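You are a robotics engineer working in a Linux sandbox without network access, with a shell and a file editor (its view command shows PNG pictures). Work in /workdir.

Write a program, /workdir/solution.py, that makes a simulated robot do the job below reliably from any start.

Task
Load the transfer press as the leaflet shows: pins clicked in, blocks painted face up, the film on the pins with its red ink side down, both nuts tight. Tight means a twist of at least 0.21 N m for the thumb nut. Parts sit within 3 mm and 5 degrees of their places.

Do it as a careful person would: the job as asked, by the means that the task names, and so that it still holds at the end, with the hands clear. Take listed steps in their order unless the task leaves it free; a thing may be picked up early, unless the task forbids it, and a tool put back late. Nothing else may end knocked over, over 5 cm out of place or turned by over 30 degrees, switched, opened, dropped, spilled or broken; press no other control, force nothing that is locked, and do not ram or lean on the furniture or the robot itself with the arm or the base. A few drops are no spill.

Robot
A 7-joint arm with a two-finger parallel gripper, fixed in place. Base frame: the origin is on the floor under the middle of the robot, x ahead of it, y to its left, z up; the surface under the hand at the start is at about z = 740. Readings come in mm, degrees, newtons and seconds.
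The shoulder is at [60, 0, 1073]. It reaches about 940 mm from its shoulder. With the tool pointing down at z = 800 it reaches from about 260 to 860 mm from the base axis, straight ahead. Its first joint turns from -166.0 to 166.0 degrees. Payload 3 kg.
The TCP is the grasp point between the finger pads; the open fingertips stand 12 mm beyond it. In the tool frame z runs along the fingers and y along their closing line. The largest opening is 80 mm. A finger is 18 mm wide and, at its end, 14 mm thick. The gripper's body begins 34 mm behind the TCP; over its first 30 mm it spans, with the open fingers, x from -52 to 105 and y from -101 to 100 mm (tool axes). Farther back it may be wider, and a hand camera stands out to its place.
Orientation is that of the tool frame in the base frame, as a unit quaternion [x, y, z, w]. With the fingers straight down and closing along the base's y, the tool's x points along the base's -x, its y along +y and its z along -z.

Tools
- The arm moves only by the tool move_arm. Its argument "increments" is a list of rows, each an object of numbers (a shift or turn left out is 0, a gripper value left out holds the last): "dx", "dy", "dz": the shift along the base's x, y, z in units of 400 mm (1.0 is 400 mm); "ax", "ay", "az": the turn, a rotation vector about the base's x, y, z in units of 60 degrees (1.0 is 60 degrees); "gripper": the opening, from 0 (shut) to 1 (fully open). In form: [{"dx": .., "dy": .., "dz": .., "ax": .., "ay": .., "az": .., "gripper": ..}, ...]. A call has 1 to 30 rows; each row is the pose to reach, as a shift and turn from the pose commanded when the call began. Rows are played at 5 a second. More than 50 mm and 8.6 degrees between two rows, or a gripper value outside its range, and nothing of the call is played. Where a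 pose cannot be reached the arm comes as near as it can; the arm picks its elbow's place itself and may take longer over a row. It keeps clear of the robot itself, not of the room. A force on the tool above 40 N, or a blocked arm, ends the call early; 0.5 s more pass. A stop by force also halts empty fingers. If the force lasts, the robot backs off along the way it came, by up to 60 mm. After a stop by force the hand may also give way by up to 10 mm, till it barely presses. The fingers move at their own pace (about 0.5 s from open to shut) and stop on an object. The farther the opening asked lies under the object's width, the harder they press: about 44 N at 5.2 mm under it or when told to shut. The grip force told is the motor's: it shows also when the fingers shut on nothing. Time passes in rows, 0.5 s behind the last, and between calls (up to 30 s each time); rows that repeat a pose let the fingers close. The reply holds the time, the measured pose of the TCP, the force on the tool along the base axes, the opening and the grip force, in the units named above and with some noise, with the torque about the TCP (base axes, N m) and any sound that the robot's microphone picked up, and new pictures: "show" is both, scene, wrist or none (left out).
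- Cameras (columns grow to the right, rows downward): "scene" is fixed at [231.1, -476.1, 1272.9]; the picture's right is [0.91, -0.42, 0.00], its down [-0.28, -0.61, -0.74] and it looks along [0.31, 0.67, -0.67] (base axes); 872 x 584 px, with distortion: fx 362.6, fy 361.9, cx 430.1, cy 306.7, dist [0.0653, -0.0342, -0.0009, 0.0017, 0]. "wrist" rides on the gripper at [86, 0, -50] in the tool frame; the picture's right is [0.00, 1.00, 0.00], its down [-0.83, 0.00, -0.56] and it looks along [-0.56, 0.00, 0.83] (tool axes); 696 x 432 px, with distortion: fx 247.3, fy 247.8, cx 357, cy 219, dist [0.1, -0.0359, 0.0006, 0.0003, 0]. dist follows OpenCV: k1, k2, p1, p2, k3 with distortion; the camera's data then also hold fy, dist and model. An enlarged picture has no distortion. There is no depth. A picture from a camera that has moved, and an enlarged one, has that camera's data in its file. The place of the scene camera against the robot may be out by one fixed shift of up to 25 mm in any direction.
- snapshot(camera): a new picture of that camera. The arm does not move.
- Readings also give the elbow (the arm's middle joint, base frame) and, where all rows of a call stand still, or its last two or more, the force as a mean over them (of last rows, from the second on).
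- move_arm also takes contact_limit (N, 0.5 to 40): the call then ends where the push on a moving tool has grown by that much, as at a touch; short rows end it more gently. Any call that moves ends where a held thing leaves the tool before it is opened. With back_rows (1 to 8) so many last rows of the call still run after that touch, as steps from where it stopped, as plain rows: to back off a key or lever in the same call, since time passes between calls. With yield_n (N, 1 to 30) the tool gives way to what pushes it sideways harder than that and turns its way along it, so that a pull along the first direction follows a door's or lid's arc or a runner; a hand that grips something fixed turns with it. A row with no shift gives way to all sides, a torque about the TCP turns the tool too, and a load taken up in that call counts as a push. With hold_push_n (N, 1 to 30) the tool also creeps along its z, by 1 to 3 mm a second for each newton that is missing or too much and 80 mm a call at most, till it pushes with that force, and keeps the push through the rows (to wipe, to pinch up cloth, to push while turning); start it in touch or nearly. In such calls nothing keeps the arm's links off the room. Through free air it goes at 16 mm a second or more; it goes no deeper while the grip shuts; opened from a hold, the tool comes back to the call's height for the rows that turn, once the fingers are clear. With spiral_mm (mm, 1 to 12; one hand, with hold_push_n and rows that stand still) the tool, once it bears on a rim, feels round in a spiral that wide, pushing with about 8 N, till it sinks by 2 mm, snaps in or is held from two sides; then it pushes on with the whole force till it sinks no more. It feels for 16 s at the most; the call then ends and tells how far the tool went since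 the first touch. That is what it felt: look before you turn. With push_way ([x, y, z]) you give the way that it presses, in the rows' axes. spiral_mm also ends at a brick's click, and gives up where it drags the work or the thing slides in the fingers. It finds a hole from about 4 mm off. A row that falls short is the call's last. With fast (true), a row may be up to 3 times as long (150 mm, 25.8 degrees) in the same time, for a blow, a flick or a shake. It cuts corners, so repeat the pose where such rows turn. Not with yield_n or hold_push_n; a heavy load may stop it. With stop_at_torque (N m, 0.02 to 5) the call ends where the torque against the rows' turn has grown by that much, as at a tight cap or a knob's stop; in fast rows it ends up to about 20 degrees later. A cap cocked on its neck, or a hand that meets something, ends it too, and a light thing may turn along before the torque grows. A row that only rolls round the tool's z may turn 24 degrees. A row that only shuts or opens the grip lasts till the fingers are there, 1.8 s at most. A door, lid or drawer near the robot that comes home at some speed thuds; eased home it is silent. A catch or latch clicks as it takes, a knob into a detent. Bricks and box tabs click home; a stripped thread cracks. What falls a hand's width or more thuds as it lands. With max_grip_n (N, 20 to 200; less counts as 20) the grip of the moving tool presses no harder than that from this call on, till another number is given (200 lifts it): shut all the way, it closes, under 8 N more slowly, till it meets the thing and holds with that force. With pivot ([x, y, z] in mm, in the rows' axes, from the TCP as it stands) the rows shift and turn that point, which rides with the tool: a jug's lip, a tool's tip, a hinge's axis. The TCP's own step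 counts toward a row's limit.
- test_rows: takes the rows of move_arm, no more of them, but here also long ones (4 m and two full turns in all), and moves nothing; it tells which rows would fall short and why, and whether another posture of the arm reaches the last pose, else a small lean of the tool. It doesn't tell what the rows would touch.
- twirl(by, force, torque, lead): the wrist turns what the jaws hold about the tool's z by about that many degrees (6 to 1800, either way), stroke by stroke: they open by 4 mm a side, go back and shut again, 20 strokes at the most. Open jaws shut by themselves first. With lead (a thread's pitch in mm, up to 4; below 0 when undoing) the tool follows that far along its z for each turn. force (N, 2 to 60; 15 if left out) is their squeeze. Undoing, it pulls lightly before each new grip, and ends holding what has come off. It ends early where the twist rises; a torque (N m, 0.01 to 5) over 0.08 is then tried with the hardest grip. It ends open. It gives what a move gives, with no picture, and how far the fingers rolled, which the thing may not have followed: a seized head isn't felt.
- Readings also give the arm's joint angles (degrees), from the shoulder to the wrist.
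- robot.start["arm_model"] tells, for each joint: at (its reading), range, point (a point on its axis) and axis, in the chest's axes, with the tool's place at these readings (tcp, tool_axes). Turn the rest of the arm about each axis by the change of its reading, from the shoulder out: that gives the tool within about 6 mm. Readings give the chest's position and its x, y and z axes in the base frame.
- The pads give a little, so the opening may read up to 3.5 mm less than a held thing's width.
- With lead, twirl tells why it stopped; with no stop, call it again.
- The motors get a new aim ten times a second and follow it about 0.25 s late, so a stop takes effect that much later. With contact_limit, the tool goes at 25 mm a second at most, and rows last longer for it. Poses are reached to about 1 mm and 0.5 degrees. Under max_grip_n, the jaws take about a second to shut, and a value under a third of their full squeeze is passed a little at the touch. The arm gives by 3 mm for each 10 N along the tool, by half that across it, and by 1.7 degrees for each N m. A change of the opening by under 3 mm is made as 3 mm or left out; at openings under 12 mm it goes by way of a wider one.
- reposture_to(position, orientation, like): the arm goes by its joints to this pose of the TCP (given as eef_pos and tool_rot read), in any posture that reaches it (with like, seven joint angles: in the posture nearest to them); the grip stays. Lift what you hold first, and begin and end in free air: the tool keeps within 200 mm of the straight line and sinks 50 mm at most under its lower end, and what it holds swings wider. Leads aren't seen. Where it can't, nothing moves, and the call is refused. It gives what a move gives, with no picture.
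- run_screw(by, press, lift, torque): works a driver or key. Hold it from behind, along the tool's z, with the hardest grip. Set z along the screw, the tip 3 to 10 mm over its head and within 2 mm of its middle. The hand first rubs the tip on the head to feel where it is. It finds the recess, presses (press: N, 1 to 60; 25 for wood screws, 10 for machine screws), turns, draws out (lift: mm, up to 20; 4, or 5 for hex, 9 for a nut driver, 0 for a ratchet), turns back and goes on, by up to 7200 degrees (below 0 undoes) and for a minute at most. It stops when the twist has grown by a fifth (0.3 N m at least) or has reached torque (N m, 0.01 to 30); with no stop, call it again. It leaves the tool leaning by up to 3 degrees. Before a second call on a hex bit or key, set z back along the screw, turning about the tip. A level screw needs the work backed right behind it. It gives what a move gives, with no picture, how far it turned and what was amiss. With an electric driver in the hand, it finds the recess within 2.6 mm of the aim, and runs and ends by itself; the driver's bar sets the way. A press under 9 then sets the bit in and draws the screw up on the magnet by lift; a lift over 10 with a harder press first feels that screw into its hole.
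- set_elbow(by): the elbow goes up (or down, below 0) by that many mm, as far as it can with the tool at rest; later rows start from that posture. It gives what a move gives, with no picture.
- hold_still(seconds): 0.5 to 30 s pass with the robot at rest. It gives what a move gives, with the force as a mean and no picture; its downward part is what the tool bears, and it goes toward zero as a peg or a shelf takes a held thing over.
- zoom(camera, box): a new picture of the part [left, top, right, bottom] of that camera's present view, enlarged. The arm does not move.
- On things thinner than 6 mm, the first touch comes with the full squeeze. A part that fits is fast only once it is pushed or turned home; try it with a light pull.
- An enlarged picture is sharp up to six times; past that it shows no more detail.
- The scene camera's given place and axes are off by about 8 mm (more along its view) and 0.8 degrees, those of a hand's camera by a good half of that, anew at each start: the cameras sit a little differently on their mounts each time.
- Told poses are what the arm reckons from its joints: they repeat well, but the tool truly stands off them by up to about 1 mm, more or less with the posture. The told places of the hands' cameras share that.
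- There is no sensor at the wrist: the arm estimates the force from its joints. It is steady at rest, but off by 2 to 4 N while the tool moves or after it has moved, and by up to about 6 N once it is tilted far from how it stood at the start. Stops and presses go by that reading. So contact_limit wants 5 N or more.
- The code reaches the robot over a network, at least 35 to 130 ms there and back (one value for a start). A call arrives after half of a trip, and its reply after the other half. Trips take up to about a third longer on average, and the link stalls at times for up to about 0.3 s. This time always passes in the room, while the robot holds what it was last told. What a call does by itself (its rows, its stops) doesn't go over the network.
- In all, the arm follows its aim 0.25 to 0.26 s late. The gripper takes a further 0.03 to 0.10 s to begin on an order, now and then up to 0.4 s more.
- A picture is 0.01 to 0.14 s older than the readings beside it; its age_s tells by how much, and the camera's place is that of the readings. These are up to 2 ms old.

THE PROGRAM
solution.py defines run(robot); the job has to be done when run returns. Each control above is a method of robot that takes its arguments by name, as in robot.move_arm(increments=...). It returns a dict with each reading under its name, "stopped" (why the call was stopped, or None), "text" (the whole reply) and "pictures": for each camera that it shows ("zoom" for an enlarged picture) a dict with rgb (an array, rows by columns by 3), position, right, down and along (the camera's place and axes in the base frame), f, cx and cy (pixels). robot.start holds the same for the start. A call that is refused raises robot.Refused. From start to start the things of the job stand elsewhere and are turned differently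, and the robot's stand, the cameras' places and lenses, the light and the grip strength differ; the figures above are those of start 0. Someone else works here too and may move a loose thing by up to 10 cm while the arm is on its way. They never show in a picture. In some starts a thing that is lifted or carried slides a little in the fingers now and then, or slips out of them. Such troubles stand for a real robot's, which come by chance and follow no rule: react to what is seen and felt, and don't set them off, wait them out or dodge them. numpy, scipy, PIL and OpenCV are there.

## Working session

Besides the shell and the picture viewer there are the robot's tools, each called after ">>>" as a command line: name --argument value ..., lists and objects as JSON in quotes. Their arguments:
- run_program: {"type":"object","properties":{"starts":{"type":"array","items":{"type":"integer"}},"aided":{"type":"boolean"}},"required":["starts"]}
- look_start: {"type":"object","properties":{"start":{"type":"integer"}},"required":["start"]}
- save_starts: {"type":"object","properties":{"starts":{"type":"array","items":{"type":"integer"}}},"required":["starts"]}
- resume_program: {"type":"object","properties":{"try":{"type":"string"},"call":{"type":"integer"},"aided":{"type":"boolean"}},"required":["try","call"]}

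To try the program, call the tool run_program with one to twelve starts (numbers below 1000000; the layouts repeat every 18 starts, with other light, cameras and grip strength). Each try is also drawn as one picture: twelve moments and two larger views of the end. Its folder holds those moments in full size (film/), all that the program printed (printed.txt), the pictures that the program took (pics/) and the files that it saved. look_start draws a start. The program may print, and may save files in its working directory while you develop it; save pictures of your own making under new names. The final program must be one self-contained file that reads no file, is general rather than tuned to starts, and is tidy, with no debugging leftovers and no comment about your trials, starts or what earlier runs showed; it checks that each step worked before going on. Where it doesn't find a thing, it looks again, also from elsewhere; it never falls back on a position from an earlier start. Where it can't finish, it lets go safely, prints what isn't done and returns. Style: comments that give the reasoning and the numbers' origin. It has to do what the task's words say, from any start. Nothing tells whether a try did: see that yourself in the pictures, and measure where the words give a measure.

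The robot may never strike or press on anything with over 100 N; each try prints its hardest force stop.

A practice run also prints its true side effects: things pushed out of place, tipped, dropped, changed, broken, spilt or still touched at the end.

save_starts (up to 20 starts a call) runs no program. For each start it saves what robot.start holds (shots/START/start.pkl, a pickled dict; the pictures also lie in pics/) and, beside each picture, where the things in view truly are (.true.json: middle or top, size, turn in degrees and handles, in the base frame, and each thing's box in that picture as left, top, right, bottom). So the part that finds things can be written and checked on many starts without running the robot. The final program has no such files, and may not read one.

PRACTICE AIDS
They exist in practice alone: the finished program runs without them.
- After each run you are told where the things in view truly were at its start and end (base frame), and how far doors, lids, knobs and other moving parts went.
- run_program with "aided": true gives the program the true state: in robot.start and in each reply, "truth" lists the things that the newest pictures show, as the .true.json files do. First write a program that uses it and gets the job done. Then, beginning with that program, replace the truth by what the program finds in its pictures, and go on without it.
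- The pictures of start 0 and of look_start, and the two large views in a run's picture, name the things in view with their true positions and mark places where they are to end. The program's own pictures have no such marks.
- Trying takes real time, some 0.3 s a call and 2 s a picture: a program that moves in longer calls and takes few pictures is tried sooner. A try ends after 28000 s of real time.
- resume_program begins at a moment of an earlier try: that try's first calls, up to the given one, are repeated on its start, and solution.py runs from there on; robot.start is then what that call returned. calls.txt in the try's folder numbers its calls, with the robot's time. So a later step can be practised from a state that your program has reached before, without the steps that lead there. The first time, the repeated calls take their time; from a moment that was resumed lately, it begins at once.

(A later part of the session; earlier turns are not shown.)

```bash
cd /workdir; cat src/90_job.py
```

```text
# ---------------------------------------------------------------------------------------------
# The steps of the leaflet.
# ---------------------------------------------------------------------------------------------

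BLOCK_TOP = BED + 18                         # the pins' shoulders end at the same height
FILM_TOP = BLOCK_TOP + 2
PLATEN_TOP = FILM_TOP + 17.5
COLLAR_TOP = PLATEN_TOP + 10
NUT_FIRST = STUD_TOP + 4.7                   # a nut's middle where its thread meets the stud's
NUT_LAST = COLLAR_TOP + 8.2                  # and where it meets the collar
PITCH = 1.25
TIGHT = 0.21                                 # N m
NUTS = ("first nut", "second nut")


def side(name):
    """The first of a pair goes to the left."""
    return int(name.startswith("second"))


class Loader(Handler):
    def round_goals(self, x, y, z, flips=(0,)):
        return [(0, self.press @ shift(x, y, z) @ turn(Z, yaw) @ turn(Y, flip))
                for yaw in range(0, 360, 6) for flip in flips]

    def fit_in(self, plan, height, marks, home):
        """Lower the held part into its seat from `height`, till home(tool) says that it is in."""
        for _ in range(3):
            tool = self.bring_over(plan, height, [marks])
            if home(tool):
                return plan.goal
            self.arm.relieve()
            self.arm.go([shift(z=tool[2, 3] + height - self.arm.tool[2, 3]) @ self.arm.tool], mm=5)
        raise Trouble(f"the {self.held.name} does not go into its place")

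    def sinks(self, tool):
        """Lower a part that fits loosely; where it catches on an edge, feel round for the way in."""
        arm = self.arm
        left = self.lower(tool, 3, 6, 1.5)
        dbg("left", left)
        # A part that catches stands 3.7 mm or more too high.
        if left > 2.5:
            show(self, "spiral", arm.push(9, spiral_mm=3))
            arm.relieve()
            left = self.lower(shift(z=tool[2, 3] - arm.tool[2, 3]) @ arm.tool, 3, 6, 1.5)
            dbg("left", left)
        return left < 2.5

    def clicks(self, tool):
        """Push a pin home. Its catch bears 5 to 8 mm above the seat; higher up, it stands on the rim."""
        left = self.lower(tool, 2, 6, 1)
        dbg("left", left)
        for force in (16, 20, 26):
            reply = self.arm.push(force, **(dict(spiral_mm=3) if left > 9 else {}))
            self.feel()
            left = self.arm.tool[2, 3] - tool[2, 3]
            show(self, "push", reply); dbg("left", left)
            if any(sound in reply["text"].partition("heard")[2] for sound in ("snap", "click")):
                return True
        return False

    def load_pin(self, name):
        hole = PIN_HOLES[side(name)]
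        plan = self.fetch(name, lambda: self.round_goals(*hole, BED + 9))
        # The hole is close to the gap behind the press, so the pin is turned upright over a pocket and comes in low.
        tool = shift(z=24) @ plan.goal @ inv(self.held.hold)
        for x in (hole[0], hole[0] / 2, 0):
            way = [shift(*self.press[:3, :2] @ (x - hole[0], POCKET_Y - hole[1])) @ tool, tool]
            if (self.clearance(way, self.body(self.arm.width), self.obstacles()) > 4
                    and self.posture(way[0], self.obstacles()) is not None):
                dbg("via", x)
                self.travel(way[0])
                self.arm.go(way[1:], mm=15)
                break
        self.let_go(self.fit_in(plan, 16, patch(self.press @ shift(*hole, BED), 26), self.clicks))

    def end_for_end(self, x, z):
        return [(0, self.press @ shift(x, POCKET_Y, z) @ turn(Z, yaw)) for yaw in (0, 180)]

    def load_block(self, name):
        plan = self.fetch(name, lambda: self.end_for_end(POCKET_X[name], BED + 9))
        self.let_go(self.fit_in(plan, 20, patch(plan.goal, 36, 48, -4), self.sinks))

    @property
    def film_seat(self):
        return self.press @ shift(0, PIN_HOLES[0][1] - FILM_HOLE_Y, FILM_TOP - 1)

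    def load_film(self, name):
        for other, (shape, at) in list(self.things.items()):
            if shape in SMALL and shape.solids.moved(at).gaps(UNDER_TAB.moved(self.press)).min() < 0:
                self.put_down(self.fetch(other, lambda: self.parks(other)))
        if name in self.things and distance(self.things[name][1], self.film_seat) > 45 or not self.film_on_press():
            self.lay_film()
        self.centre_film()

    def lay_film(self):
        """The hand cannot lie level this low. So it hooks the raised film over the pins' tips and
        opens, and the film swings down on the lower finger."""
        arm, hinge = self.arm, shift(0, PIN_HOLES[0][1], BLOCK_TOP + 8)
        plan = self.fetch("film", lambda: [(angle, self.press @ hinge @ turn(X, -angle) @ shift(y=-FILM_HOLE_Y))
                                           for angle in (18, 24, 30, 36)])
        dbg("film plan", rel(self, plan.goal), rel(self, plan.goal @ inv(plan.grip.hold)))
        self.travel(shift(z=25) @ plan.goal @ inv(self.held.hold))
        self.see_held_film()
        tool = plan.goal @ inv(self.held.hold)
        arm.go([shift(z=25) @ tool], mm=10, degrees=3)
        arm.settle(shift(z=8) @ tool)
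        dbg("left", self.lower(tool, 0, 6, 1))
        self.held, self.things["film"] = None, (FILM, self.film_seat)
        for opening in (14, 24, 36, 48, 60, 70, 80):
            arm.grip(opening)
        arm.go([arm.tool @ shift(z=-40)], mm=5)

    def see_held_film(self):
        """The hand's camera sees the held film edge-on, so the fixed one has to tell whether it has slid."""
        tool, hold = self.arm.tool, self.held.hold
        view = self.scene_view(corners(FILM, tool @ hold, 25))
        self.feel()
        rough = [at for _, at in search([view], FILM, [tool @ turn(Y, a) @ hold for a in range(-16, 17, 2)], 14, 1.0)]
        seen, score = best_fit([view], FILM, rough, (3, 0.7, 3, 0.7, 3, 0.7), 3, Solids(), tool)
        holes = shift(y=FILM_HOLE_Y)
        dbg("held film", score, untwist(inv(tool @ hold @ holes) @ seen @ holes)); keep(view, [(FILM, seen)])
        # That camera is good to about 2 mm. Between flat pads the film can only have moved in its own plane.
        if score > LIKELY and distance(seen @ holes, tool @ hold @ holes) > 4:
            slid = inv(tool @ hold) @ seen
            self.held = self.held._replace(hold=hold @ shift(*slid[:2, 3]) @ turn(Z, heading(slid[:3, 0])))

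    def film_on_press(self):
        """Whether the film lies about in its place, flat or with its back on the pins' tips; if so, its pose is noted."""
        view = self.review()
        guesses = [self.film_seat @ about((0, -30, 0), turn(X, tip)) @ turn(Z, yaw) for tip in (0, 6) for yaw in range(-25, 26, 2)]
        rough = [at for _, at in search([view], FILM, guesses, 35, 1.0, 4)]
        seen, score = best_fit([view], FILM, rough, (3, 3, 2, 2, 2, 2), 3, self.obstacles(without=["film"]))
        dbg("film on press", score, untwist(inv(self.film_seat) @ seen)); keep(view, [(FILM, seen)])
        if score > LIKELY:
            self.things["film"] = (FILM, green_up([view], seen))
        return score > LIKELY and tilt(self.things["film"][1]) < 15

    def centre_film(self):
        """Slide the film under two fingertips till it is down on both pins and midway in its play."""
        for strokes in range(5):
            if not self.film_on_press():
                break
            off = inv(self.film_seat) @ self.things["film"][1]
            # Where it rests on a pin's tip, it is tilted by 5 degrees and its middle is 3 mm up.
            if tilt(off) < 2 and off[2, 3] < 2 and np.linalg.norm(off[:2, 3]) < (2 if strokes else 1.2):
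                return
            # The fingertips end over the outer blocks, well in front of the pins.
            end = self.film_seat @ shift(0, -20, 1 + 1.4) @ hand_down(90, 10) @ shift(z=-TIP)
            flat = self.film_seat @ shift(*off[:2, 3]) @ turn(Z, heading(off[:3, 0]))
            self.stroke(flat @ inv(self.film_seat) @ end, end, 80)
        raise Trouble("the film does not come to lie on the pins")

    def load_platen(self, name):
        plan = self.fetch(name, lambda: self.end_for_end(0, FILM_TOP + 21))
        self.let_go(self.fit_in(plan, STUD_TOP - FILM_TOP + 8, patch(plan.goal, 131, 16, 10), self.sinks))

    def stud_marks(self, name):
        return patch(self.press @ shift(*STUDS[side(name)], STUD_TOP - 8), 26)

    def load_collar(self, name):
        plan = self.fetch(name, lambda: self.round_goals(*STUDS[side(name)], PLATEN_TOP + 5, (0, 180)))
        self.let_go(self.fit_in(plan, STUD_TOP - PLATEN_TOP + 8, self.stud_marks(name), self.sinks))

    def load_nut(self, name):
        """Set a nut on its stud, boss down, and give it a first turn so that the thread holds it."""
        plan = self.fetch(name, lambda: self.round_goals(*STUDS[side(name)], NUT_FIRST))
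        nut = self.fit_in(plan, 12, self.stud_marks(name), self.sinks)
        nut = shift(*(self.arm.tool @ self.held.hold)[:3, 3] - nut[:3, 3]) @ nut
        by = min(120, self.room_to_turn(self.arm.tool, nut, self.obstacles()))
        if by:
            show(self, "first turn %d" % by, self.arm.spin(by, nut[:3, 3]))
        self.let_go(nut)

    def room_to_turn(self, tool, nut, obstacles):
        """How many degrees the hand can turn a nut clockwise from a pose."""
        kinematics = self.arm.kinematics
        # It stops 25 degrees short of the last joint's limit; 240 degrees fill one call.
        most = min(kinematics.range[6, 1] - 25 - kinematics.roll(tool), 240)
        by = 0
        while by + 12 <= most and self.strain(about(nut[:3, 3], turn(Z, -by - 12)) @ tool, 42, obstacles) < np.inf:
            by += 12
        return by

    def stance(self, name):
        """The grip on a nut that allows the longest stroke, and that stroke. At a stud beyond the
        upright hand's reach, the hand leans and makes shorter strokes."""
        nut, others, kinematics = self.things[name][1], self.obstacles(without=[name]), self.arm.kinematics
        best = (None, 0)
        for lean in LEANS[:7]:
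            for yaw in range(0, 360, 12):
                # The fingertips end just above the collar.
                grip = next(level_grips(nut, nut[:3, 3], 31.2, [yaw], (0,), nut[2, 3] - 6.6, [lean]))
                if (kinematics.range[6, 0] + 22 < kinematics.roll(grip.tool) < kinematics.range[6, 1] - 25 - best[1]
                        and self.strain(grip.tool, grip.opening, others) < np.inf):
                    best = max(best, (grip, self.room_to_turn(grip.tool, nut, others)), key=lambda b: b[1])
            if best[1] >= 96:
                break
        if not best[1]:
            raise Trouble(f"the hand cannot turn the {name}")
        return best

    def approach_nut(self, name):
        """Bring the open fingers round a nut. Returns the grip and the longest stroke."""
        self.review()
        grip, stroke = self.stance(name)
        dbg("stance", name, rel(self, grip.tool), stroke)
        self.travel(shift(z=30) @ grip.tool, grip.opening)
        self.see_nut(name)
        grip = grip._replace(tool=self.things[name][1] @ inv(grip.hold))
        self.arm.go([grip.tool], mm=8)
        return grip, stroke

    def see_nut(self, name):
        """Measure a nut on its stud. Returns how far above the collar it is."""
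        nut = self.things[name][1]
        view = self.arm.zoom(corners(NUT, nut, 8))
        seen, score = best_fit([view], NUT, [shift(z=z) @ nut for z in (0, -2, 2)], (0.5, 0.5, 2, 0, 0, 0), 1.5)
        dbg("nut", score, rel(self, seen)[:3])
        if score < 0.35:
            keep(view, [(NUT, seen)])
            raise Trouble(f"the {name} is not on its stud")
        self.things[name] = (NUT, seen)
        return seen[2, 3] - BENCH_Z - NUT_LAST

    def take_nut(self, name, grip, force):
        """Shut on a nut, and return a point on its axis. The hand follows the nut down but not
        sideways, or each small error of the camera would walk the press across the bench."""
        tool = shift(z=(self.things[name][1] @ inv(grip.hold) - grip.tool)[2, 3]) @ grip.tool
        self.arm.settle(tool)
        self.arm.grip(0, max_grip_n=force)
        return (tool @ grip.hold)[:3, 3]

    def run_down(self, name):
        """Run a nut down to just above its collar, with a light grip that slips before it does any
        harm. Tightened while the other is still up, it would lever the platen off the film."""
        arm, (grip, stroke) = self.arm, self.approach_nut(name)
        gap = first = self.see_nut(name)
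        turned = 0
        while gap > 1:
            if turned * PITCH / 360 > 1.5 * (first - gap) + 2:
                raise Trouble(f"the {name} does not run down its thread")
            # A picture after each half turn or more.
            due = min((gap - 0.6) / PITCH * 360, stroke * np.ceil(180 / stroke))
            for _ in range(count := int(np.ceil(due / stroke))):
                axis = self.take_nut(name, grip, 20)
                show(self, "stroke %d" % (due / count), arm.spin(due / count, axis))
                arm.grip(grip.opening)
                arm.spin(-due / count, axis)
            before, turned, gap = gap, turned + due, self.see_nut(name)
            # The camera tells heights to about 0.7 mm, so a nut that stays put this low is down.
            if gap < 2 and before - gap < 0.3 * due * PITCH / 360:
                break
        arm.go([shift(z=30) @ arm.tool], mm=8)

    def tighten(self, name):
        """Turn a nut with the hardest grip, step by step, till the twist is surely over TIGHT.

        The twist reads up to 0.2 N m off, so a reading of 0.55 is proof. A weak gripper never gets
        there: from about 0.3 N m on its pads ride over the rim's flutes, which opens them by 1 mm.
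        The nut then is as tight as the hand can make it, provided that TIGHT was read on the way."""
        arm, (grip, stroke) = self.arm, self.approach_nut(name)
        most, slips, tight = 0.0, 0, False
        for _ in range(int(np.ceil(720 / stroke))):
            axis = self.take_nut(name, grip, 200)
            widths = [arm.width]
            twists = []
            while not tight and len(widths) <= stroke // 8:
                reply = arm.spin(8, axis)
                most = max(most, reply["ft_torque"][2])
                twists.append(reply["ft_torque"][2])
                slips += arm.width > min(widths) + 0.6
                widths.append(arm.width)
                tight = most > 0.55 or slips >= 6 and most > TIGHT + 0.05
            dbg("twists", twists, "\n   widths", widths)
            arm.grip(grip.opening)
            if tight:
                break
            arm.spin(-8 * (len(widths) - 1), axis)
        gap = self.see_nut(name)
        arm.go([shift(z=30) @ arm.tool], mm=8)
        if not tight or gap > 2.5:
            raise Trouble(f"the {name} does not come tight on its collar")

    def verify(self, name):
        """See that a part that has been let go sits in its place."""
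        view, (shape, at) = self.review(), self.things[name]
        guesses = [shift(x, y) @ at for x, y in ((0, 0), (2, 0), (-2, 0), (0, 2), (0, -2))]
        seen, score = best_fit([view], shape, guesses, (2, 2, 0.5, 0, 0, 1), 2, self.obstacles(without=[name]))
        dbg("verify", name, score, (inv(self.press) @ seen - inv(self.press) @ at)[:3, 3], untwist(seen @ inv(at))[5])
        keep(view, [(shape, seen)])
        if score < 0.3 or distance(seen, at) > 3.5:
            raise Trouble(f"the {name} does not sit in its place")
        self.stations["press"] = view

    def load(self, name):
        {PIN: self.load_pin, BLOCK: self.load_block, FILM: self.load_film, PLATEN: self.load_platen,
         COLLAR: self.load_collar, NUT: self.load_nut}[PARTS[name]](name)
        self.placed.add(name)
        try:
            self.verify(name)
        except Trouble:
            self.placed.remove(name)
            raise

    def recover(self):
        """After trouble: get clear, and put back what is still in the hand."""
        arm = self.arm
        arm.relieve()
        with contextlib.suppress(Lost):
            self.feel()
        if not self.held and arm.width < 75:
            arm.grip(arm.width + 4)
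        arm.follow([shift(z=30) @ arm.tool], mm=8, contact_limit=15)
        if self.held:
            self.put_down(self.taken)

    def persist(self, step, name):
        """Do a step. After trouble start it afresh, but not over and over where it ends the same way."""
        troubles = []
        while True:
            try:
                if troubles:
                    self.recover()
                    self.review()
                return step(name)
            except Trouble as trouble:
                print(f"Trouble with the {name}: {trouble}.")
                dbg("TROUBLE", name, str(trouble))
                troubles.append(str(trouble))
                if len(troubles) > 12 or troubles.count(str(trouble)) > (6 if isinstance(trouble, Lost) else 2):
                    raise

    def withdraw(self):
        """Leave the hand empty, well above the press."""
        with contextlib.suppress(Trouble):
            self.recover()
        self.arm.follow([shift(z=max(0, BENCH_Z + 260 - self.arm.tool[2, 3])) @ self.arm.tool], mm=15, contact_limit=20)


def run(robot):
    loader = Loader(robot)
    steps = [(f"load the {name}", loader.load, name) for name in PARTS]
    steps += [(f"run down the {name}", loader.run_down, name) for name in NUTS]
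    # Twice in turn, as each nut changes the load on the other.
    steps += [(f"tighten the {name}", loader.tighten, name) for name in NUTS * 2]
    try:
        loader.find_press()
        loader.survey()
        loader.note_press()
        while steps:
            loader.persist(*steps[0][1:])
            steps.pop(0)
        print("The press is loaded and both nuts are tight.")
    except (Trouble, robot.Refused) as trouble:
        print(f"Stopped: {trouble}. Not done: {', '.join(dict.fromkeys(step[0] for step in steps))}.")
    if loader.press is not None:
        loader.withdraw()
```

```bash
cd /workdir; cat src/40_arm.py src/50_bench.py src/70_grips.py
```

```text
# ---------------------------------------------------------------------------------------------
# The arm.
# ---------------------------------------------------------------------------------------------

class Trouble(Exception):
    """A step did not go as it should; it may be tried again."""


class Kinematics:
    """The arm's joints, for telling beforehand what it reaches and where its wrist will be."""

    # The robot's own column and the plate that it stands on (base frame).
    BODY = Solids([rod(95, (BENCH_Z, 1130), 60), box((-190, 180), (-130, 225), (690, BENCH_Z))])

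    def __init__(self, start):
        model = start["arm_model"]
        chest = np.array(start["chest position"])
        self.at, self.range = np.array(model["at"]), np.array(model["range"])
        self.points, self.axes = np.array(model["point"]) + chest, unit(model["axis"])
        self.tool = pose(np.array(model["tool_axes"]).T, model["tcp"] + chest)

    def forward(self, joints):
        """The tool's pose, and a point on each joint's axis with that axis."""
        t, points, axes = np.eye(4), np.empty((7, 3)), np.empty((7, 3))
        for i, change in enumerate(np.radians(joints - self.at)):
            points[i], axes[i] = t[:3, :3] @ self.points[i] + t[:3, 3], t[:3, :3] @ self.axes[i]
            rot = cv2.Rodrigues(change * self.axes[i])[0]
            t = t @ pose(rot, self.points[i] - rot @ self.points[i])
        return t @ self.tool, points, axes

    def solve(self, target, joints):
        """Damped least squares from the given joints, 6 degrees inside the limits; or None."""
        low, high = self.range[:, 0] + 6, self.range[:, 1] - 6
        joints = np.clip(joints, low, high)
        for k in range(40):
            tool, points, axes = self.forward(joints)
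            # 300 mm weigh as much as one radian.
            miss = np.r_[(target[:3, 3] - tool[:3, 3]) / 300,
                         Rotation.from_matrix(target[:3, :3] @ tool[:3, :3].T).as_rotvec()]
            if np.abs(miss).max() < 2e-3 and k > 2:
                return joints
            slopes = np.vstack([np.cross(axes, tool[:3, 3] - points).T / 300, axes.T])
            miss *= min(1, 0.5 / np.linalg.norm(miss))
            # The spare freedom keeps the elbow up and the joints off their limits.
            wish = np.clip(low + 20 - joints, 0, None) - np.clip(joints - high + 20, 0, None)
            wish[2] -= 0.5 * joints[2]
            wish = np.radians(wish) * 0.3 * (k < 20)
            for _ in range(2):
                move = wish + slopes.T @ np.linalg.solve(slopes @ slopes.T + 1e-3 * np.eye(6), miss - slopes @ wish)
                stuck = ((joints <= low) & (move < 0)) | ((joints >= high) & (move > 0))
                if not stuck.any():
                    break
                slopes, wish = slopes * ~stuck, wish * ~stuck
            joints = np.clip(joints + np.degrees(move), low, high)
        return None

    def may_reach(self, target):
        """A quick test: the last joint's housing, 210 mm behind the TCP, is within 800 mm."""
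        return np.linalg.norm(target[:3, 3] - 210 * target[:3, 2] - self.points[0]) < 800

    def swivel(self, target):
        return heading(target[:3, 3] - 210 * target[:3, 2] - self.points[0])

    def roll(self, target):
        """About where the last joint stands at a pose; it grows as the hand turns clockwise."""
        roll = self.swivel(target) - heading((swing(target[:3, 2], -Z) @ target)[:3, 0]) + 180
        middle = self.range[6].mean()
        return (roll - middle + 180) % 360 - 180 + middle

    def natural(self, target):
        """Joints for a pose in the plain elbow-up posture; or None."""
        if not self.may_reach(target):
            return None
        joints = self.solve(target, np.array([self.swivel(target), 15, 0, 110, 0, 55, self.roll(target)]))
        return None if joints is None or abs(joints[0] - self.swivel(target)) > 45 else joints

    def links(self, joints):
        """The wrist's housing and the forearm."""
        _, points, axes = self.forward(joints)
        forearm = unit(points[3] - points[4])
        return Solids([(shift(*points[4]) @ swing(Z, axes[5]), (55, 55, 85), True),
                       (shift(*points[4] + 190 * forearm) @ swing(Z, forearm), (75, 75, 150), True)])

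    def ease(self, joints):
        """Degrees from the nearest joint limit."""
        return min((joints - self.range[:, 0]).min(), (self.range[:, 1] - joints).min())


class Arm:
    """Moves and pictures. Rows are laid out from the measured pose, so errors never add up."""

    def __init__(self, robot):
        self.robot = robot
        self.kinematics = Kinematics(robot.start)
        self.correction = np.eye(4)
        self.note(robot.start)

    def note(self, reply):
        self.tool = pose(Rotation.from_quat(reply["tool_rot"]).as_matrix(), reply["eef_pos"])
        self.joints = np.array(reply["joint angles"])
        self.width, self.force = reply["width"], np.array(reply["force"])
        return reply

    def rows(self, poses, opening=None):
        rows = []
        for t in poses:
            spin = Rotation.from_matrix(t[:3, :3] @ self.tool[:3, :3].T).as_rotvec(degrees=True)
            values = np.r_[(t[:3, 3] - self.tool[:3, 3]) / 400, spin / 60]
            rows.append(dict(zip(("dx", "dy", "dz", "ax", "ay", "az"), values.tolist())))
            if opening is not None:
                rows[-1]["gripper"] = float(np.clip(opening / 80, 0, 1))
        return rows

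    def follow(self, waypoints, mm=40, degrees=7.5, opening=None, **options):
        """Go through the waypoints in rows of at most that size. Returns the last reply."""
        poses = cut([self.tool, *waypoints], mm, degrees)
        while poses:
            # A call holds 30 rows, and its turn has to stay under half a circle.
            count = min(30, int(170 / degrees))
            poses[:1] = cut([self.tool, poses[0]], 48, 8.3)
            part, poses = poses[:count], poses[count:]
            reply = self.note(self.robot.move_arm(increments=self.rows(part, opening), **options))
            if reply["stopped"]:
                break
        return reply

    def go(self, waypoints, **options):
        """A move through free air: any stop, or falling short, is trouble."""
        reply = self.follow(waypoints, **options)
        # Rows count from the commanded pose, which after a push lies deeper than the hand was.
        if not reply["stopped"] and 3 < distance(self.tool, waypoints[-1]) < 20:
            reply = self.follow(waypoints[-1:], mm=10)
        miss = untwist(inv(self.tool) @ waypoints[-1])
        if reply["stopped"] or np.linalg.norm(miss[:3]) > 5 or np.linalg.norm(miss[3:]) > 3:
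            raise Trouble(f"a move ended early ({reply['stopped'] or 'out of reach'})")

    def push(self, force, rows=6, **options):
        """Bear straight down with that force for so many rows."""
        return self.note(self.robot.move_arm(increments=self.rows([self.tool] * rows), hold_push_n=force,
                                             push_way=[0, 0, -1], **options))

    def relieve(self):
        """Stop bearing down, or the hand would jump ahead when the fingers open."""
        for _ in range(3):
            if self.force[2] < 3.5:
                break
            # The arm gives by about 0.4 mm for each newton.
            self.follow([shift(z=0.35 * self.force[2]) @ self.tool] * 2, mm=5)

    def settle(self, target):
        """Come to a pose more exactly than the 1 mm and 0.5 degrees of a single move."""
        for _ in range(4):
            miss = untwist(inv(self.tool) @ target)
            if np.linalg.norm(miss[:3]) < 0.3 and np.linalg.norm(miss[3:]) < 0.15:
                break
            self.go([target, target], mm=15, degrees=4)

    def spin(self, by, point):
        """Turn the hand clockwise, as seen from above, about the plumb line through a point."""
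        count = int(np.ceil(abs(by) / 8))
        rows = [dict(az=-by * (i + 1) / count / 60) for i in range(count)]
        return self.note(self.robot.move_arm(increments=rows, pivot=[*(point - self.tool[:3, 3])[:2].tolist(), 0]))

    def grip(self, opening, **options):
        return self.note(self.robot.move_arm(increments=self.rows([self.tool] * 2, opening), **options))

    def view(self, picture):
        tool = View(picture).told @ inv(MOUNT)
        view = View(picture, self.correction, (fingers(self.width + 1) + fingers(self.width - 1)).moved(tool))
        view.tool = tool
        return view

    def snapshot(self):
        return self.view(self.robot.snapshot(camera="wrist")["pictures"]["wrist"])

    def zoom(self, points):
        """An enlarged picture that takes in the given points, as far as the camera sees them."""
        # A picture is older than the readings, so the arm has to have come to rest.
        self.note(self.robot.hold_still(seconds=0.5))
        lens = View(self.robot.start["pictures"]["wrist"])
        lens.camera = self.tool @ MOUNT @ self.correction
        return self.view(self.robot.zoom(camera="wrist", box=lens.frame_round(points))["pictures"]["zoom"])


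# ---------------------------------------------------------------------------------------------
# Finding the press, which gives the frame for everything else.
# ---------------------------------------------------------------------------------------------

def patch(at, x, y=None, z=0.0):
    """Points round the rim of a rectangle +-x, +-y in the frame `at`."""
    y = x if y is None else y
    return apply(at, [(i * x, j * y, z) for i in (-1, 0, 1) for j in (-1, 0, 1)])


def levelled(at):
    """The pose stood square on the bench."""
    return shift(*at[:2, 3], BENCH_Z) @ turn(Z, heading(at[:3, 0]))


def spot_press(view):
    """The press's rough pose from one wide picture, with its support; the best green patch wins."""
    frame, mm = shift(400, 0, BENCH_Z + BED), 4
    image, valid, _ = view.plan(frame, (700, 1000), mm)
    red, green, blue = np.moveaxis(image + 8, 2, 0)
    # The press is the only green thing on the bench, but the leaflet has pictures of it.
    share = cv2.blur((valid & (green > 1.02 * red) & (green > 1.02 * blue)).astype(np.float32), (25, 25))
    best = (np.eye(4), 0.0)
    for _ in range(6):
        _, most, _, (u, v) = cv2.minMaxLoc(share)
        if most < 0.3:
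            break
        cv2.circle(share, (u, v), 22, 0, -1)
        place = frame @ shift(u * mm - 700, v * mm - 1000, -BED)
        # Its front faces the robot, give or take a quarter turn.
        facing = heading(place[:3, 3]) - 90
        guesses = [place @ turn(Z, facing + a) for a in range(-90, 90, 3)]
        for _, guess in search([view], PRESS, guesses, 100, 2.0, keep=2):
            best = max(best, fit([view], PRESS, guess, (5, 5, 5, 0, 0, 2), 3), key=lambda f: f[1])
    return best


def calibrate(views, press, correction):
    """Fit the press's pose and the camera's seat on the hand to several pictures at once."""
    def model(x):
        return press @ twist(x[:6]), [view.told @ correction @ twist(x[6:]) for view in views]

    # The camera's told place is off by some 5 mm and 0.5 degrees.
    x, _ = adjust(views, PRESS, model, (5, 5, 0, 0, 0, 1, 5, 5, 5, 0.5, 0.5, 0.5), 1.0)
    return press @ twist(x[:6]), correction @ twist(x[6:])


def sight_press(view, press, reach):
    """The press's pose as this one picture has it, with its support."""
    guesses = [press @ turn(Z, a) @ shift(z=z) for a in (-1, -0.5, 0, 0.5, 1) for z in range(-16, 17, 4)]
    return max((fit([view], PRESS, guess, (5, 5, 5, 0.5, 0.5, 1), 1.5)
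                for _, guess in search([view], PRESS, guesses, reach, 0.7)), key=lambda f: f[1])


def seat_from_sightings(views, sightings, press):
    """A first seat of the camera: the one that brings the single sightings together."""
    corners = patch(np.eye(4), 100, 40, BED)

    def misses(x):
        return np.concatenate([(apply(view.told @ twist(x[6:]) @ inv(view.camera) @ seen, corners)
                                - apply(press @ twist(x[:6]), corners)).ravel() for view, seen in zip(views, sightings)]
                              + [x / (10, 10, 0.03, 0.03, 0.03, 5, 5, 5, 5, 0.5, 0.5, 0.5)])

    x = least_squares(misses, np.zeros(12), loss="soft_l1").x
    return press @ shift(*x[:2]) @ turn(Z, x[5]), twist(x[6:])


# ---------------------------------------------------------------------------------------------
# Ways to take hold of each part. Each has a cost, which says how far it is from the plain way.
# ---------------------------------------------------------------------------------------------

# `hold` is the part's pose in the tool frame once the fingers have shut on its `width`. A `rough`
# grip shifts or turns the part as it shuts, so it only serves to get it out of a tight place.
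Grip = collections.namedtuple("Grip", "cost tool hold opening width rough")

# Beyond -30 degrees the camera, and beyond 45 the hand's back, would meet the bench.
LEANS = (0, 10, -10, 17, -17, 24, -24, 30, -30, 38, 45)
# A pin has to turn by 90 degrees. Taken at these leans it goes in at -20 to -28, where the palm
# clears the studs; for that the pin has to lie on something, or the palm meets the bench.
PIN_LEANS = (70, 66, 62)


def level_grips(at, point, width, yaws, slides, tips, leans=LEANS, cost=0.0, aside=0.0, rough=False):
    """Grips at a point with the closing line level and the fingertips no lower than `tips`."""
    for yaw, lean in itertools.product(yaws, leans):
        hand, (ahead, across, _) = hand_down(yaw, lean)[:3, :3], turn(Z, yaw)[:3, :3].T
        height = max(point[2], tips + TIP * np.cos(np.radians(lean)) + 9 * abs(np.sin(np.radians(lean))))
        for slide in slides:
            tool = pose(hand, np.r_[point[:2], height] + slide * ahead)
            for price, spare in ((0, 11), (4, 6.5)):
                yield Grip(cost + abs(lean) / 3 + abs(slide - slides[0]) + price, shift(*aside * across) @ tool,
                           inv(tool) @ at, min(80, width + spare + 2 * abs(aside)), width, rough)


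def squared(at):
    """A round part's pose with its y level, so that only its heading and tilt are left."""
    return shift(*at[:3, 3]) @ turn(Z, heading(at[:3, 2])) @ turn(Y, tilt(at))


def round_grips(shape, at, rises):
    """Grips across a round part; only one whose axis is plumb can be taken from any side."""
    centre, width = at[:3, 3], 2 * shape.solids.halves[0, 0]
    tips, plumb = lowest(shape.solids.moved(at)) + 1.5, not 10 < tilt(at) < 170
    for yaw in range(0, 360, 10) if plumb else heading(at[:3, 2]) + np.array([0, 180]):
        turned = shift(*centre) @ turn(Z, yaw) @ turn(Y, 180 * round(tilt(at) / 180)) if plumb else squared(at)
        for rise in rises:
            yield from level_grips(turned, centre + rise * Z, width, [yaw], (0, 4, -4), tips + rise, cost=rise)


def pin_grips(at):
    # To go in, it is held towards its thin end, so that the fingertips stay above the press.
    if abs(tilt(at) - 90) > 10:
        yield from round_grips(PIN, at, (0, 7, 11))
    else:
        yield from round_grips(PIN, at, [0])
        yield from level_grips(squared(at), at[:3, 3], 14, [heading(at[:3, 2])], [11], at[2, 3] - 5.5, PIN_LEANS)


def slanted_grips(at, solid, axes):
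    """Grips on a box of a part that does not lie flat, closing along one of the given axes of its own."""
    middle, half = at @ solid[0], solid[1]
    for axis, way in itertools.product(axes, (1, -1)):
        line, width = way * middle[:3, axis], 2 * half[axis]
        slope = np.degrees(np.arcsin(np.clip(line[2], -1, 1)))
        for lean, back, slide in itertools.product(LEANS, range(0, 29, 4), (0, 6, -6)) if abs(slope) < 50 else ():
            tool = shift(*middle[:3, 3]) @ hand_down(heading(line) - 90, lean, slope) @ shift(slide, 0, -back)
            # At least the pads' last 6 mm lie on it.
            if (np.abs(apply(inv(middle) @ tool, (0, 0, TIP - 6))) < half).all():
                yield Grip((abs(lean) + abs(slope)) / 3 + back / 2 + abs(slide), tool, inv(tool) @ at,
                           min(80, width + 10), width, False)


def film_grips(at):
    """Grips on the faces of the film's red tab, coming in askew: the wrist cannot bend far
    enough to offer it to the press from straight ahead."""
    for side, slant in itertools.product((1, -1), range(-75, 76, 15)):
        hand = shift(80 * np.sin(np.radians(slant)), -63) @ turn(Z, slant) @ pose(np.c_[side * X, -side * Z, Y])
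        yield Grip(abs(abs(slant) - 30) / 5, at @ hand, inv(hand), 22, 2, False)


def grips_for(shape, at):
    """The grips that leave a part as it lies until the fingers have shut."""
    along = heading(at[:3, 0])
    if shape is FILM:
        return list(film_grips(at))
    if shape in (PLATEN, BLOCK) and tilt(at) > 5:
        return list(slanted_grips(at, list(shape.solids)[-1], (1,) if shape is PLATEN else (0, 1)))
    if shape is PLATEN:
        # Along its 69 mm handle; off the middle only where the reach is short.
        return list(level_grips(at, apply(at, (0, 0, 11)), 20, (along, along + 180), (0, 8, -8, 16, -16, 24, -24), at[2, 3]))
    if shape is BLOCK:
        # The fingertips stay at least 8 mm up its side, to end above the pocket's rim.
        return [grip for width, yaw in ((69.8, along), (44.8, along + 90)) for rise in (0, 3) for grip in level_grips(
            at, at[:3, 3], width, (yaw, yaw + 180), (0, 5, -5, 10, -10), at[2, 3] - 1 + rise, LEANS[:7], 2 * rise)]
    return list(pin_grips(at) if shape is PIN else round_grips(shape, at, (0, 5) if 10 < tilt(at) < 170 else [0]))


def rough_grips(shape, at):
    """Grips on a small part from any side: the pads turn it square or hold it by friction. Where
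    the palm has no room over it, the hand stands aside and one finger sweeps it to the other."""
    solids, centre = shape.solids.moved(at), at[:3, 3]
    for skew in range(0, 360, 9):
        yaw = heading(at[:3, 2]) + skew
        across = turn(Z, yaw)[:3, 1]
        width = 2 * max(np.abs((solids.poses[:, :3, 3] - centre) @ across)
                        + solids.extent(np.tile(across, (len(solids.round), 1, 1)))[:, 0])
        off_square = min(abs((skew + 90) % 180 - 90), abs(skew % 180 - 90) + 10)
        for aside in (0, 8, -8, 16, -16, 24, -24):
            if width + 2 * abs(aside) < 74:
                yield from level_grips(squared(at), centre, width, [yaw], (0, 4, -4), lowest(solids) + 1.5,
                                       cost=8 + off_square / 2 + abs(aside) / 2, aside=aside, rough=True)


def ways_to_lay(shape, at):
    """(price, turn, falls flat) for each way to tip a part that lies at `at` as it is laid down again."""
    # Let go within 35 degrees of flat, a part falls flat. Long ones move as they do so.
    price = 0 if shape in (COLLAR, NUT) else 10
    tips = [(abs(tip) / 2 + price * bool(tip), tip + flip, True) for tip in (0, 12, -12, 24, -24, 35, -35)
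            for flip in ((0, 180) if shape is COLLAR else [0])]
    # One that lies upside down is first stood on its side, which it falls onto from 105 degrees.
    if shape in (COLLAR, NUT):
        tips.append((25, min(tilt(at), 105 if shape is NUT else 180), False))
    elif shape is BLOCK and tilt(at) > 120:
        tips += [(tip / 3, way * tip, False) for tip in (90, 105) for way in (1, -1)]
    return [(price, turn(axis, tip), flat) for price, tip, flat in tips for axis in ((X, Y) if shape is BLOCK else [Y])]
```

```bash
cd /workdir; cat src/80_handling.py
```

```text
# ---------------------------------------------------------------------------------------------
# Picking up and putting down.
# ---------------------------------------------------------------------------------------------

Plan = collections.namedtuple("Plan", "cost grip goal")
RELEASE = 6.5                                # the fingers open by this much to let a part go
# The room in front of the press that the film's tab will overhang.
UNDER_TAB = Solids([box((-105, 105), (-94, -59), (0, 60))])


def kind_of(grip):
    return (np.round(grip.hold, 2) + 0).tobytes()


class Handler(Finder):
    def __init__(self, robot):
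        super().__init__(robot)
        self.shunned = []                    # tool poses at which a grip has failed
        self.taken = self.bound = None       # the Plans by which the held part came and is to go

    def strain(self, tool, opening, obstacles):
        """The cost of a hand pose: tight gaps, joints near their limits; infinite if impossible."""
        kinematics = self.arm.kinematics
        if tool[2, 2] > -0.1 or not kinematics.may_reach(tool):
            return np.inf
        hand = fingers(opening) + PALM
        wanted = np.r_[[1, 1, 2] * 2, [2] * len(PALM.round)]
        spare = np.inf
        for rise in (0, 3, 15, 30):
            gaps = hand.moved(shift(z=rise) @ tool).gaps(obstacles) - wanted
            if gaps.min() < 0:
                return np.inf
            # The floor under the fingertips is known well, so their margin is judged 3 mm higher up.
            if rise == 3:
                spare = min(gaps[:6].min(), gaps[6:].min() / 2.5)
        joints = self.posture(tool, obstacles)
        if joints is None or self.posture(shift(z=45) @ tool, obstacles, joints) is None:
            return np.inf
        return 6 * max(0, 3 - spare) + max(0, 25 - kinematics.ease(joints)) / 2 + abs(joints[6] + 45) / 60

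    def plan(self, name, grips, goals, without=None):
        """The cheapest grip on a part that serves one of the (cost, pose) goals; or None."""
        shape, at = self.things[name]
        others = self.obstacles(without=[name, without])
        here, beside = near(others, at[:3, 3], 450) + shape.solids.moved(at), near(others, at[:3, 3], 110)
        served, best, goals = {}, Plan(np.inf, None, None), sorted(goals, key=lambda goal: goal[0])
        for grip in sorted(grips, key=lambda grip: grip.cost) if goals else ():
            # Trying a kind of grip on all goals takes a good part of a second.
            if len(served) > (40 if best.grip else 150):
                break
            if grip.cost + served.get(kind_of(grip), goals[0])[0] >= best.cost:
                continue
            cost = grip.cost + self.strain(grip.tool, grip.opening, here)
            cost += 40 * sum(steps_between(grip.tool, tool, 10, 25) == 1 for tool in self.shunned)
            # Nothing else may lie between the fingers.
            if cost < best.cost and jaws(grip.opening).moved(grip.tool).gaps(beside).min() > 0.5:
                if kind_of(grip) not in served:
                    served[kind_of(grip)] = self.serve(grip, goals, others)
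                price, goal = served[kind_of(grip)]
                if cost + price < best.cost and self.way_out(
                        shift(z=30) @ grip.tool, PALM + fingers(grip.opening), here) is not None:
                    best = Plan(cost + price, grip, goal)
        return best if best.grip else None

    def serve(self, grip, goals, obstacles):
        """The cheapest goal for a part in this grip, with its cost."""
        best = (np.inf, None)
        for cost, goal in goals:
            # A search for the very best would take long, and a few points make no difference.
            if cost < best[0] - 3:
                cost += self.strain(goal @ inv(grip.hold), grip.width + RELEASE, obstacles)
                best = min(best, (cost, goal), key=lambda g: g[0])
        return best

    def perches(self, name, goals):
        """Ways to lay a pin on a front corner of the press, from where it can be taken for the goals."""
        others, lying = self.obstacles(without=[name]), lay(PIN, turn(Y, 90), 0)
        useful = [(grip.cost + self.serve(grip, goals, others)[0], grip) for grip in grips_for(PIN, lying)
                  if grip.opening > 24 and grip.cost >= min(PIN_LEANS) / 3]
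        perches = []
        for side, (x, y), yaw in itertools.product((1, -1), ((119, -43), (123, -47)), range(0, 360, 10)):
            perch = self.press @ shift(side * x, y, BED) @ turn(Z, yaw) @ lying
            if PIN.solids.moved(shift(z=3) @ perch).gaps(others).min() > 2.9:
                perches.append((min((cost + self.strain(perch @ inv(grip.hold), grip.opening, others)
                                     for cost, grip in useful if cost < np.inf), default=np.inf), perch))
        return [perch for perch in perches if perch[0] < np.inf]

    def parks(self, name, shun=None):
        """Ways to lay a part on the bench's front strip where it is easy to take again, not near `shun`."""
        shape, at = self.things[name]
        others = self.obstacles(without=[name])
        spots = [self.bench @ shift(x, y) for x in range(-360, 370, 15) for y in range(-170, -100, 15)]
        columns = Solids(rod(1, (BENCH_Z + 1, BENCH_Z + 220), *spot[:2, 3]) for spot in spots)
        standing = Solids(solid for solid in others + UNDER_TAB.moved(self.press) if solid[0][2, 3] > BENCH_Z)
        room = columns.gaps(standing) - shape.radius
        merit = np.minimum(room, 40) - [distance(spot, at) / 30 + 100 * (shun is not None and distance(spot, shun) < 90)
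                                        for spot in spots]
        resting = lay(shape, turn(Y, 90 if shape is PIN else 0), 0)
        plain = min(grips_for(shape, resting), key=lambda grip: grip.cost)
        parks, chosen = [], []
        for i in np.argsort(-merit):
            if room[i] > 3 and len(chosen) < 3 and all(distance(spots[i], other) > 50 for other in chosen):
                places = [spots[i] @ turn(Z, yaw) @ resting for yaw in range(0, 360, 20)]
                strains = [self.strain(place @ inv(plain.hold), plain.opening, others) for place in places]
                chosen += [spots[i]] * int(min(strains) < np.inf)
                for (k, place), (price, tip, flat) in itertools.product(enumerate(places), ways_to_lay(shape, at)):
                    # A disc that lies flat can be taken from any side, other parts from two.
                    price += min(strains if flat and shape in (COLLAR, NUT) else strains[k % 9::9])
                    if price < np.inf:
                        parks.append((merit.max() - merit[i] + price, lay(shape, place @ tip, BENCH_Z)))
        return parks

    def any_grips(self, name):
        shape, at = self.things[name]
        return grips_for(shape, at) + (list(rough_grips(shape, at)) if shape in SMALL else [])

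    def neighbours(self, name):
        """The things within the hand's half length of a part, the nearest first."""
        solids = self.things[name][0].solids.moved(self.things[name][1])
        gaps = {other: shape.solids.moved(at).gaps(solids).min() for other, (shape, at) in self.things.items()}
        return [other for other in sorted(gaps, key=gaps.get) if gaps[other] < 105 and other not in {name, *self.placed}]

    def next_move(self, name, goals):
        """What to move next, and how, to bring a part nearer to its goals; and whether that reaches one."""
        shape, at = self.things[name]
        grips = grips_for(shape, at)
        plan = self.plan(name, grips, goals)
        if plan:
            return name, plan, True
        if shape is PIN:
            plan = self.plan(name, grips, self.perches(name, goals))
        if not plan and shape not in (FILM, PLATEN):
            grips, goals = self.any_grips(name), self.parks(name)
            plan = self.plan(name, grips, goals)
        for other in [] if plan else self.neighbours(name):
            if THINGS[other] in (*SMALL, BLOCK) and self.plan(name, grips, goals, without=other):
                plan = self.plan(other, self.any_grips(other), self.parks(other, shun=at))
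                if plan:
                    return other, plan, False
        return name, plan, False

    def drag_plan(self, name):
        """A slide under one fingertip to where a part can be gripped: the tool's two poses, or None."""
        shape, at = self.things[name]
        others = near(self.obstacles(without=[name]), at[:3, 3], 550)
        floor, top = lowest(shape.solids.moved(at)), -lowest(shape.solids.moved(turn(X, 180) @ at))
        # Lifted off its floor in thought, it may stay as close to other things as it is.
        raised = shift(z=2.5) @ at
        least = min(1.5, self.clearance([raised], shape.solids, others) - 0.3)
        ends = []
        # A pin would roll out from under the finger unless it goes along its axis.
        for yaw in heading(at[:3, 2]) + np.arange(0, 360, 180 if shape is PIN else 20):
            for length in range(20, 141, 15):
                slide = shift(*length * turn(Z, yaw)[:3, 0])
                if (self.clearance([raised, slide @ raised], shape.solids, others) < least
                        or abs(floor_at(others, (slide @ at)[:3, 3]) - floor) > 8):
                    break
                grips = sorted(grips_for(shape, slide @ at), key=lambda grip: grip.cost)[:72]
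                ease = min(grip.cost + self.strain(grip.tool, grip.opening, others) for grip in grips)
                ends += [(ease + length / 8, slide)] if ease < np.inf else []
        # The fingertip's middle is 47 mm from the open hand's; leaning lowers its edge.
        tools = [shift(*at[:2, 3], top + 0.16 * abs(lean)) @ hand_down(yaw, lean) @ shift(0, 47 * way, -TIP)
                 for lean in (0, 8, -8, 15, -15) for yaw in range(0, 360, 10) for way in (1, -1)]
        tools = sorted(((self.strain(tool, 80, others) + tilt(tool @ DOWN) / 3, tool) for tool in tools), key=lambda t: t[0])
        for _, slide in sorted(ends, key=lambda end: end[0]):
            for tool in (tool for cost, tool in tools if cost < np.inf):
                if all(self.strain(t, 80, others) < np.inf for t in cut([tool, slide @ tool], 10, 5)[::-1]):
                    return tool, slide @ tool
        return None

    def stroke(self, start, end, opening):
        """Set the fingertips on something and slide them; 5 N on top take a loose part along."""
        arm = self.arm
        self.travel(shift(z=25) @ start, opening)
        arm.settle(shift(z=8) @ start)
        left = self.lower(start, 5, 5, 1)
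        dbg("stroke", rel(self, start), rel(self, end), left)
        if abs(left) > 4:
            raise Lost("the fingertips did not land where they should")
        arm.push(5, 3)
        end = shift(z=arm.tool[2, 3] - end[2, 3]) @ end
        show(self, "slid", arm.follow([end] * 3, mm=2.5, degrees=1, hold_push_n=5, push_way=[0, 0, -1]))
        arm.relieve()
        arm.go([shift(z=25) @ arm.tool], mm=5)

    def work_loose(self, name):
        """Make room round a part that no grip gets at."""
        shape, at = self.things[name]
        x, y, _ = apply(inv(self.press), at[:3, 3])
        if abs(x) < 150 and y > 59 and distance(self.press, self.bench) < 12 and "yellow block" not in self.placed:
            # It is in the gap behind the press, which is pulled 25 mm forward by its middle pocket's rim.
            start = self.press @ shift(0, POCKET_Y - 24, BED + TIP) @ hand_down(90)
            self.stroke(start, shift(*-32 * self.press[:3, 1]) @ start, 0)
            self.follow_press(self.press @ shift(y=-25))
            self.note_press()
            return
        tools = self.drag_plan(name) if shape in (*SMALL, BLOCK) else None
        if not tools:
            raise Trouble(f"there is no way to take hold of the {name}")
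        self.stroke(*tools, 80)
        self.things[name] = (shape, tools[1] @ inv(tools[0]) @ at)

    def fetch(self, name, goals):
        """Get a part into the hand for one of the goals(); it or a neighbour may have to be shifted first."""
        twins = [other for other in self.things if THINGS[other] is THINGS[name] in SMALL and other not in {name, *self.placed}]
        for _ in range(8):
            self.examine(name)
            moved, plan, final = self.next_move(name, goals())
            if moved != name:
                self.examine(moved)
                moved, plan, final = self.next_move(name, goals())
            if plan:
                self.pick(moved, plan)
                if final:
                    return plan
                self.put_down(plan)
            elif twins and twins[0] in self.things:
                # The two of a pair are alike, and with the other one gone there is more room.
                twin = twins.pop()
                self.things[name], self.things[twin] = self.things[twin], self.things[name]
            else:
                self.work_loose(name)
        raise Trouble(f"the {name} will not lie as it is needed")

    def pick(self, name, plan):
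        arm, grip, (shape, at) = self.arm, plan.grip, self.things[name]
        dbg("pick", name, rel(self, at), "tool", rel(self, grip.tool), "cost", grip.cost, "open", grip.opening, "rough" * grip.rough)
        # Until it has worked, this grip counts as one that failed.
        self.shunned.append(grip.tool)
        self.travel(shift(z=30) @ grip.tool, grip.opening)
        tool = self.confirm(name) @ inv(at) @ grip.tool
        arm.go([shift(z=20) @ tool], mm=10)
        arm.settle(shift(z=20) @ tool)
        if self.lower(tool, 0, 8) > 1.5:
            arm.go([shift(z=30) @ tool], mm=8)
            for other in self.neighbours(name):
                self.examine(other)
            raise Lost(f"the fingers met something on the way to the {name}")
        hold = inv(arm.tool) @ tool @ grip.hold
        hold[1, 3] = grip.hold[1, 3]
        # In small steps, so that a part that is swept along is not flung.
        for opening in np.arange(grip.opening - 5, grip.width, -5) if grip.rough else ():
            arm.grip(opening)
        show(self, "grip", arm.grip(0, max_grip_n=200))
        # The pads give by up to 3.5 mm.
        if not (3 if grip.rough else max(0.5, grip.width - 4)) < arm.width < grip.width + 2:
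            arm.grip(grip.opening)
            raise Lost(f"the fingers did not shut on the {name}")
        self.shunned.pop()
        self.held, self.grip_width = Held(name, shape, hold), arm.width
        self.taken, self.bound = Plan(0, grip, arm.tool @ hold), plan
        del self.things[name]
        way = -30 * at[:3, 1] if shape is FILM else 15 * Z
        reply = arm.follow([shift(*way) @ arm.tool], mm=4, contact_limit=15)
        show(self, "lift", reply)
        self.feel()

    def feel(self):
        """The fingers shut altogether when a part leaves them. Just over its old or its new place,
        it may have fallen right into that."""
        if self.held and self.arm.width < min(self.grip_width / 2, 4):
            (name, _, hold), self.held = self.held, None
            lost_at = self.arm.tool @ hold
            self.hints[name] = [lost_at] + [plan.goal for plan in (self.taken, self.bound)
                                            if np.linalg.norm((plan.goal - lost_at)[:2, 3]) < 25]
            dbg("LOST", name, rel(self, lost_at))
            raise Lost(f"the {name} slipped out of the fingers")

    def lower(self, target, beyond, limit=6, mm=2):
        """Down to a pose and `beyond`, till something is touched. Returns the height left over."""
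        reply = self.arm.follow([shift(z=-beyond) @ target], mm=mm, contact_limit=limit)
        show(self, "lower", reply)
        self.feel()
        return self.arm.tool[2, 3] - target[2, 3]

    def see_held(self, also=()):
        """Measure how the part sits in the fingers now. Returns the picture, which shows `also` too."""
        arm, (name, shape, hold) = self.arm, self.held
        view = arm.zoom(np.vstack([corners(shape, arm.tool @ hold, 6), *also]))
        self.feel()
        # Between flat pads a part can only slide and turn in their plane.
        found = []
        for slide in [(0, 0, 0), *itertools.product((-5, 0, 5), (-5, 0, 5), (-10, 0, 10))]:
            guess = view.tool @ twist((slide[0], 0, slide[1], 0, slide[2], 0)) @ hold
            found.append(fit([view], shape, guess, (2, 0.4, 2, 0.7, 4, 0.7), 2.0, self.obstacles(), view.tool))
            if found[0][1] > 0.7:
                break
        at, score = max(found, key=lambda f: f[1])
        dbg("held", name, score, len(found), untwist(inv(view.tool) @ at @ inv(hold))[3:], (inv(view.tool) @ at - hold)[:3, 3])
        keep(view, [(shape, at), (PRESS, self.press, (0, 255, 0), self.obstacles() + shape.solids.moved(at))])
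        if score > 0.4:
            self.held = Held(name, shape, inv(view.tool) @ at)
        return view

    def bring_over(self, plan, height, marks=()):
        """Hold the part `height` above its goal, true to the press as seen at the marks. Returns the tool's goal."""
        arm, goal = self.arm, plan.goal
        self.travel(shift(z=height) @ goal @ inv(self.held.hold))
        if not plan.grip.rough:
            view = self.see_held(marks)
        if len(marks):
            covers = self.covers() + self.held.shape.solids.moved(view.tool @ self.held.hold)
            seen, score = fit([view], PRESS, self.press, (0.7, 0.7, 0.3, 0, 0, 0), 1.5, covers)
            dbg("press seen", score, untwist(inv(self.press) @ seen)[:3])
            if score > 0.5 and distance(seen, self.press) < 2.5:
                goal = seen @ inv(self.press) @ goal
        tool = goal @ inv(self.held.hold)
        arm.settle(shift(z=height) @ tool)
        self.feel()
        return tool

    def let_go(self, at):
        arm, (name, shape, _) = self.arm, self.held
        arm.relieve()
        self.things[name], self.held = (shape, at), None
        arm.grip(min(80, arm.width + RELEASE + 1))
        arm.go([shift(z=30) @ arm.tool], mm=8)

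    def put_down(self, plan):
        dbg("put down", self.held.name, rel(self, plan.goal), "tool", rel(self, plan.goal @ inv(plan.grip.hold)), plan.cost)
        self.lower(self.bring_over(plan, 35 if self.held.shape is FILM else 12), 3, 5, 1)
        self.let_go(plan.goal)
```

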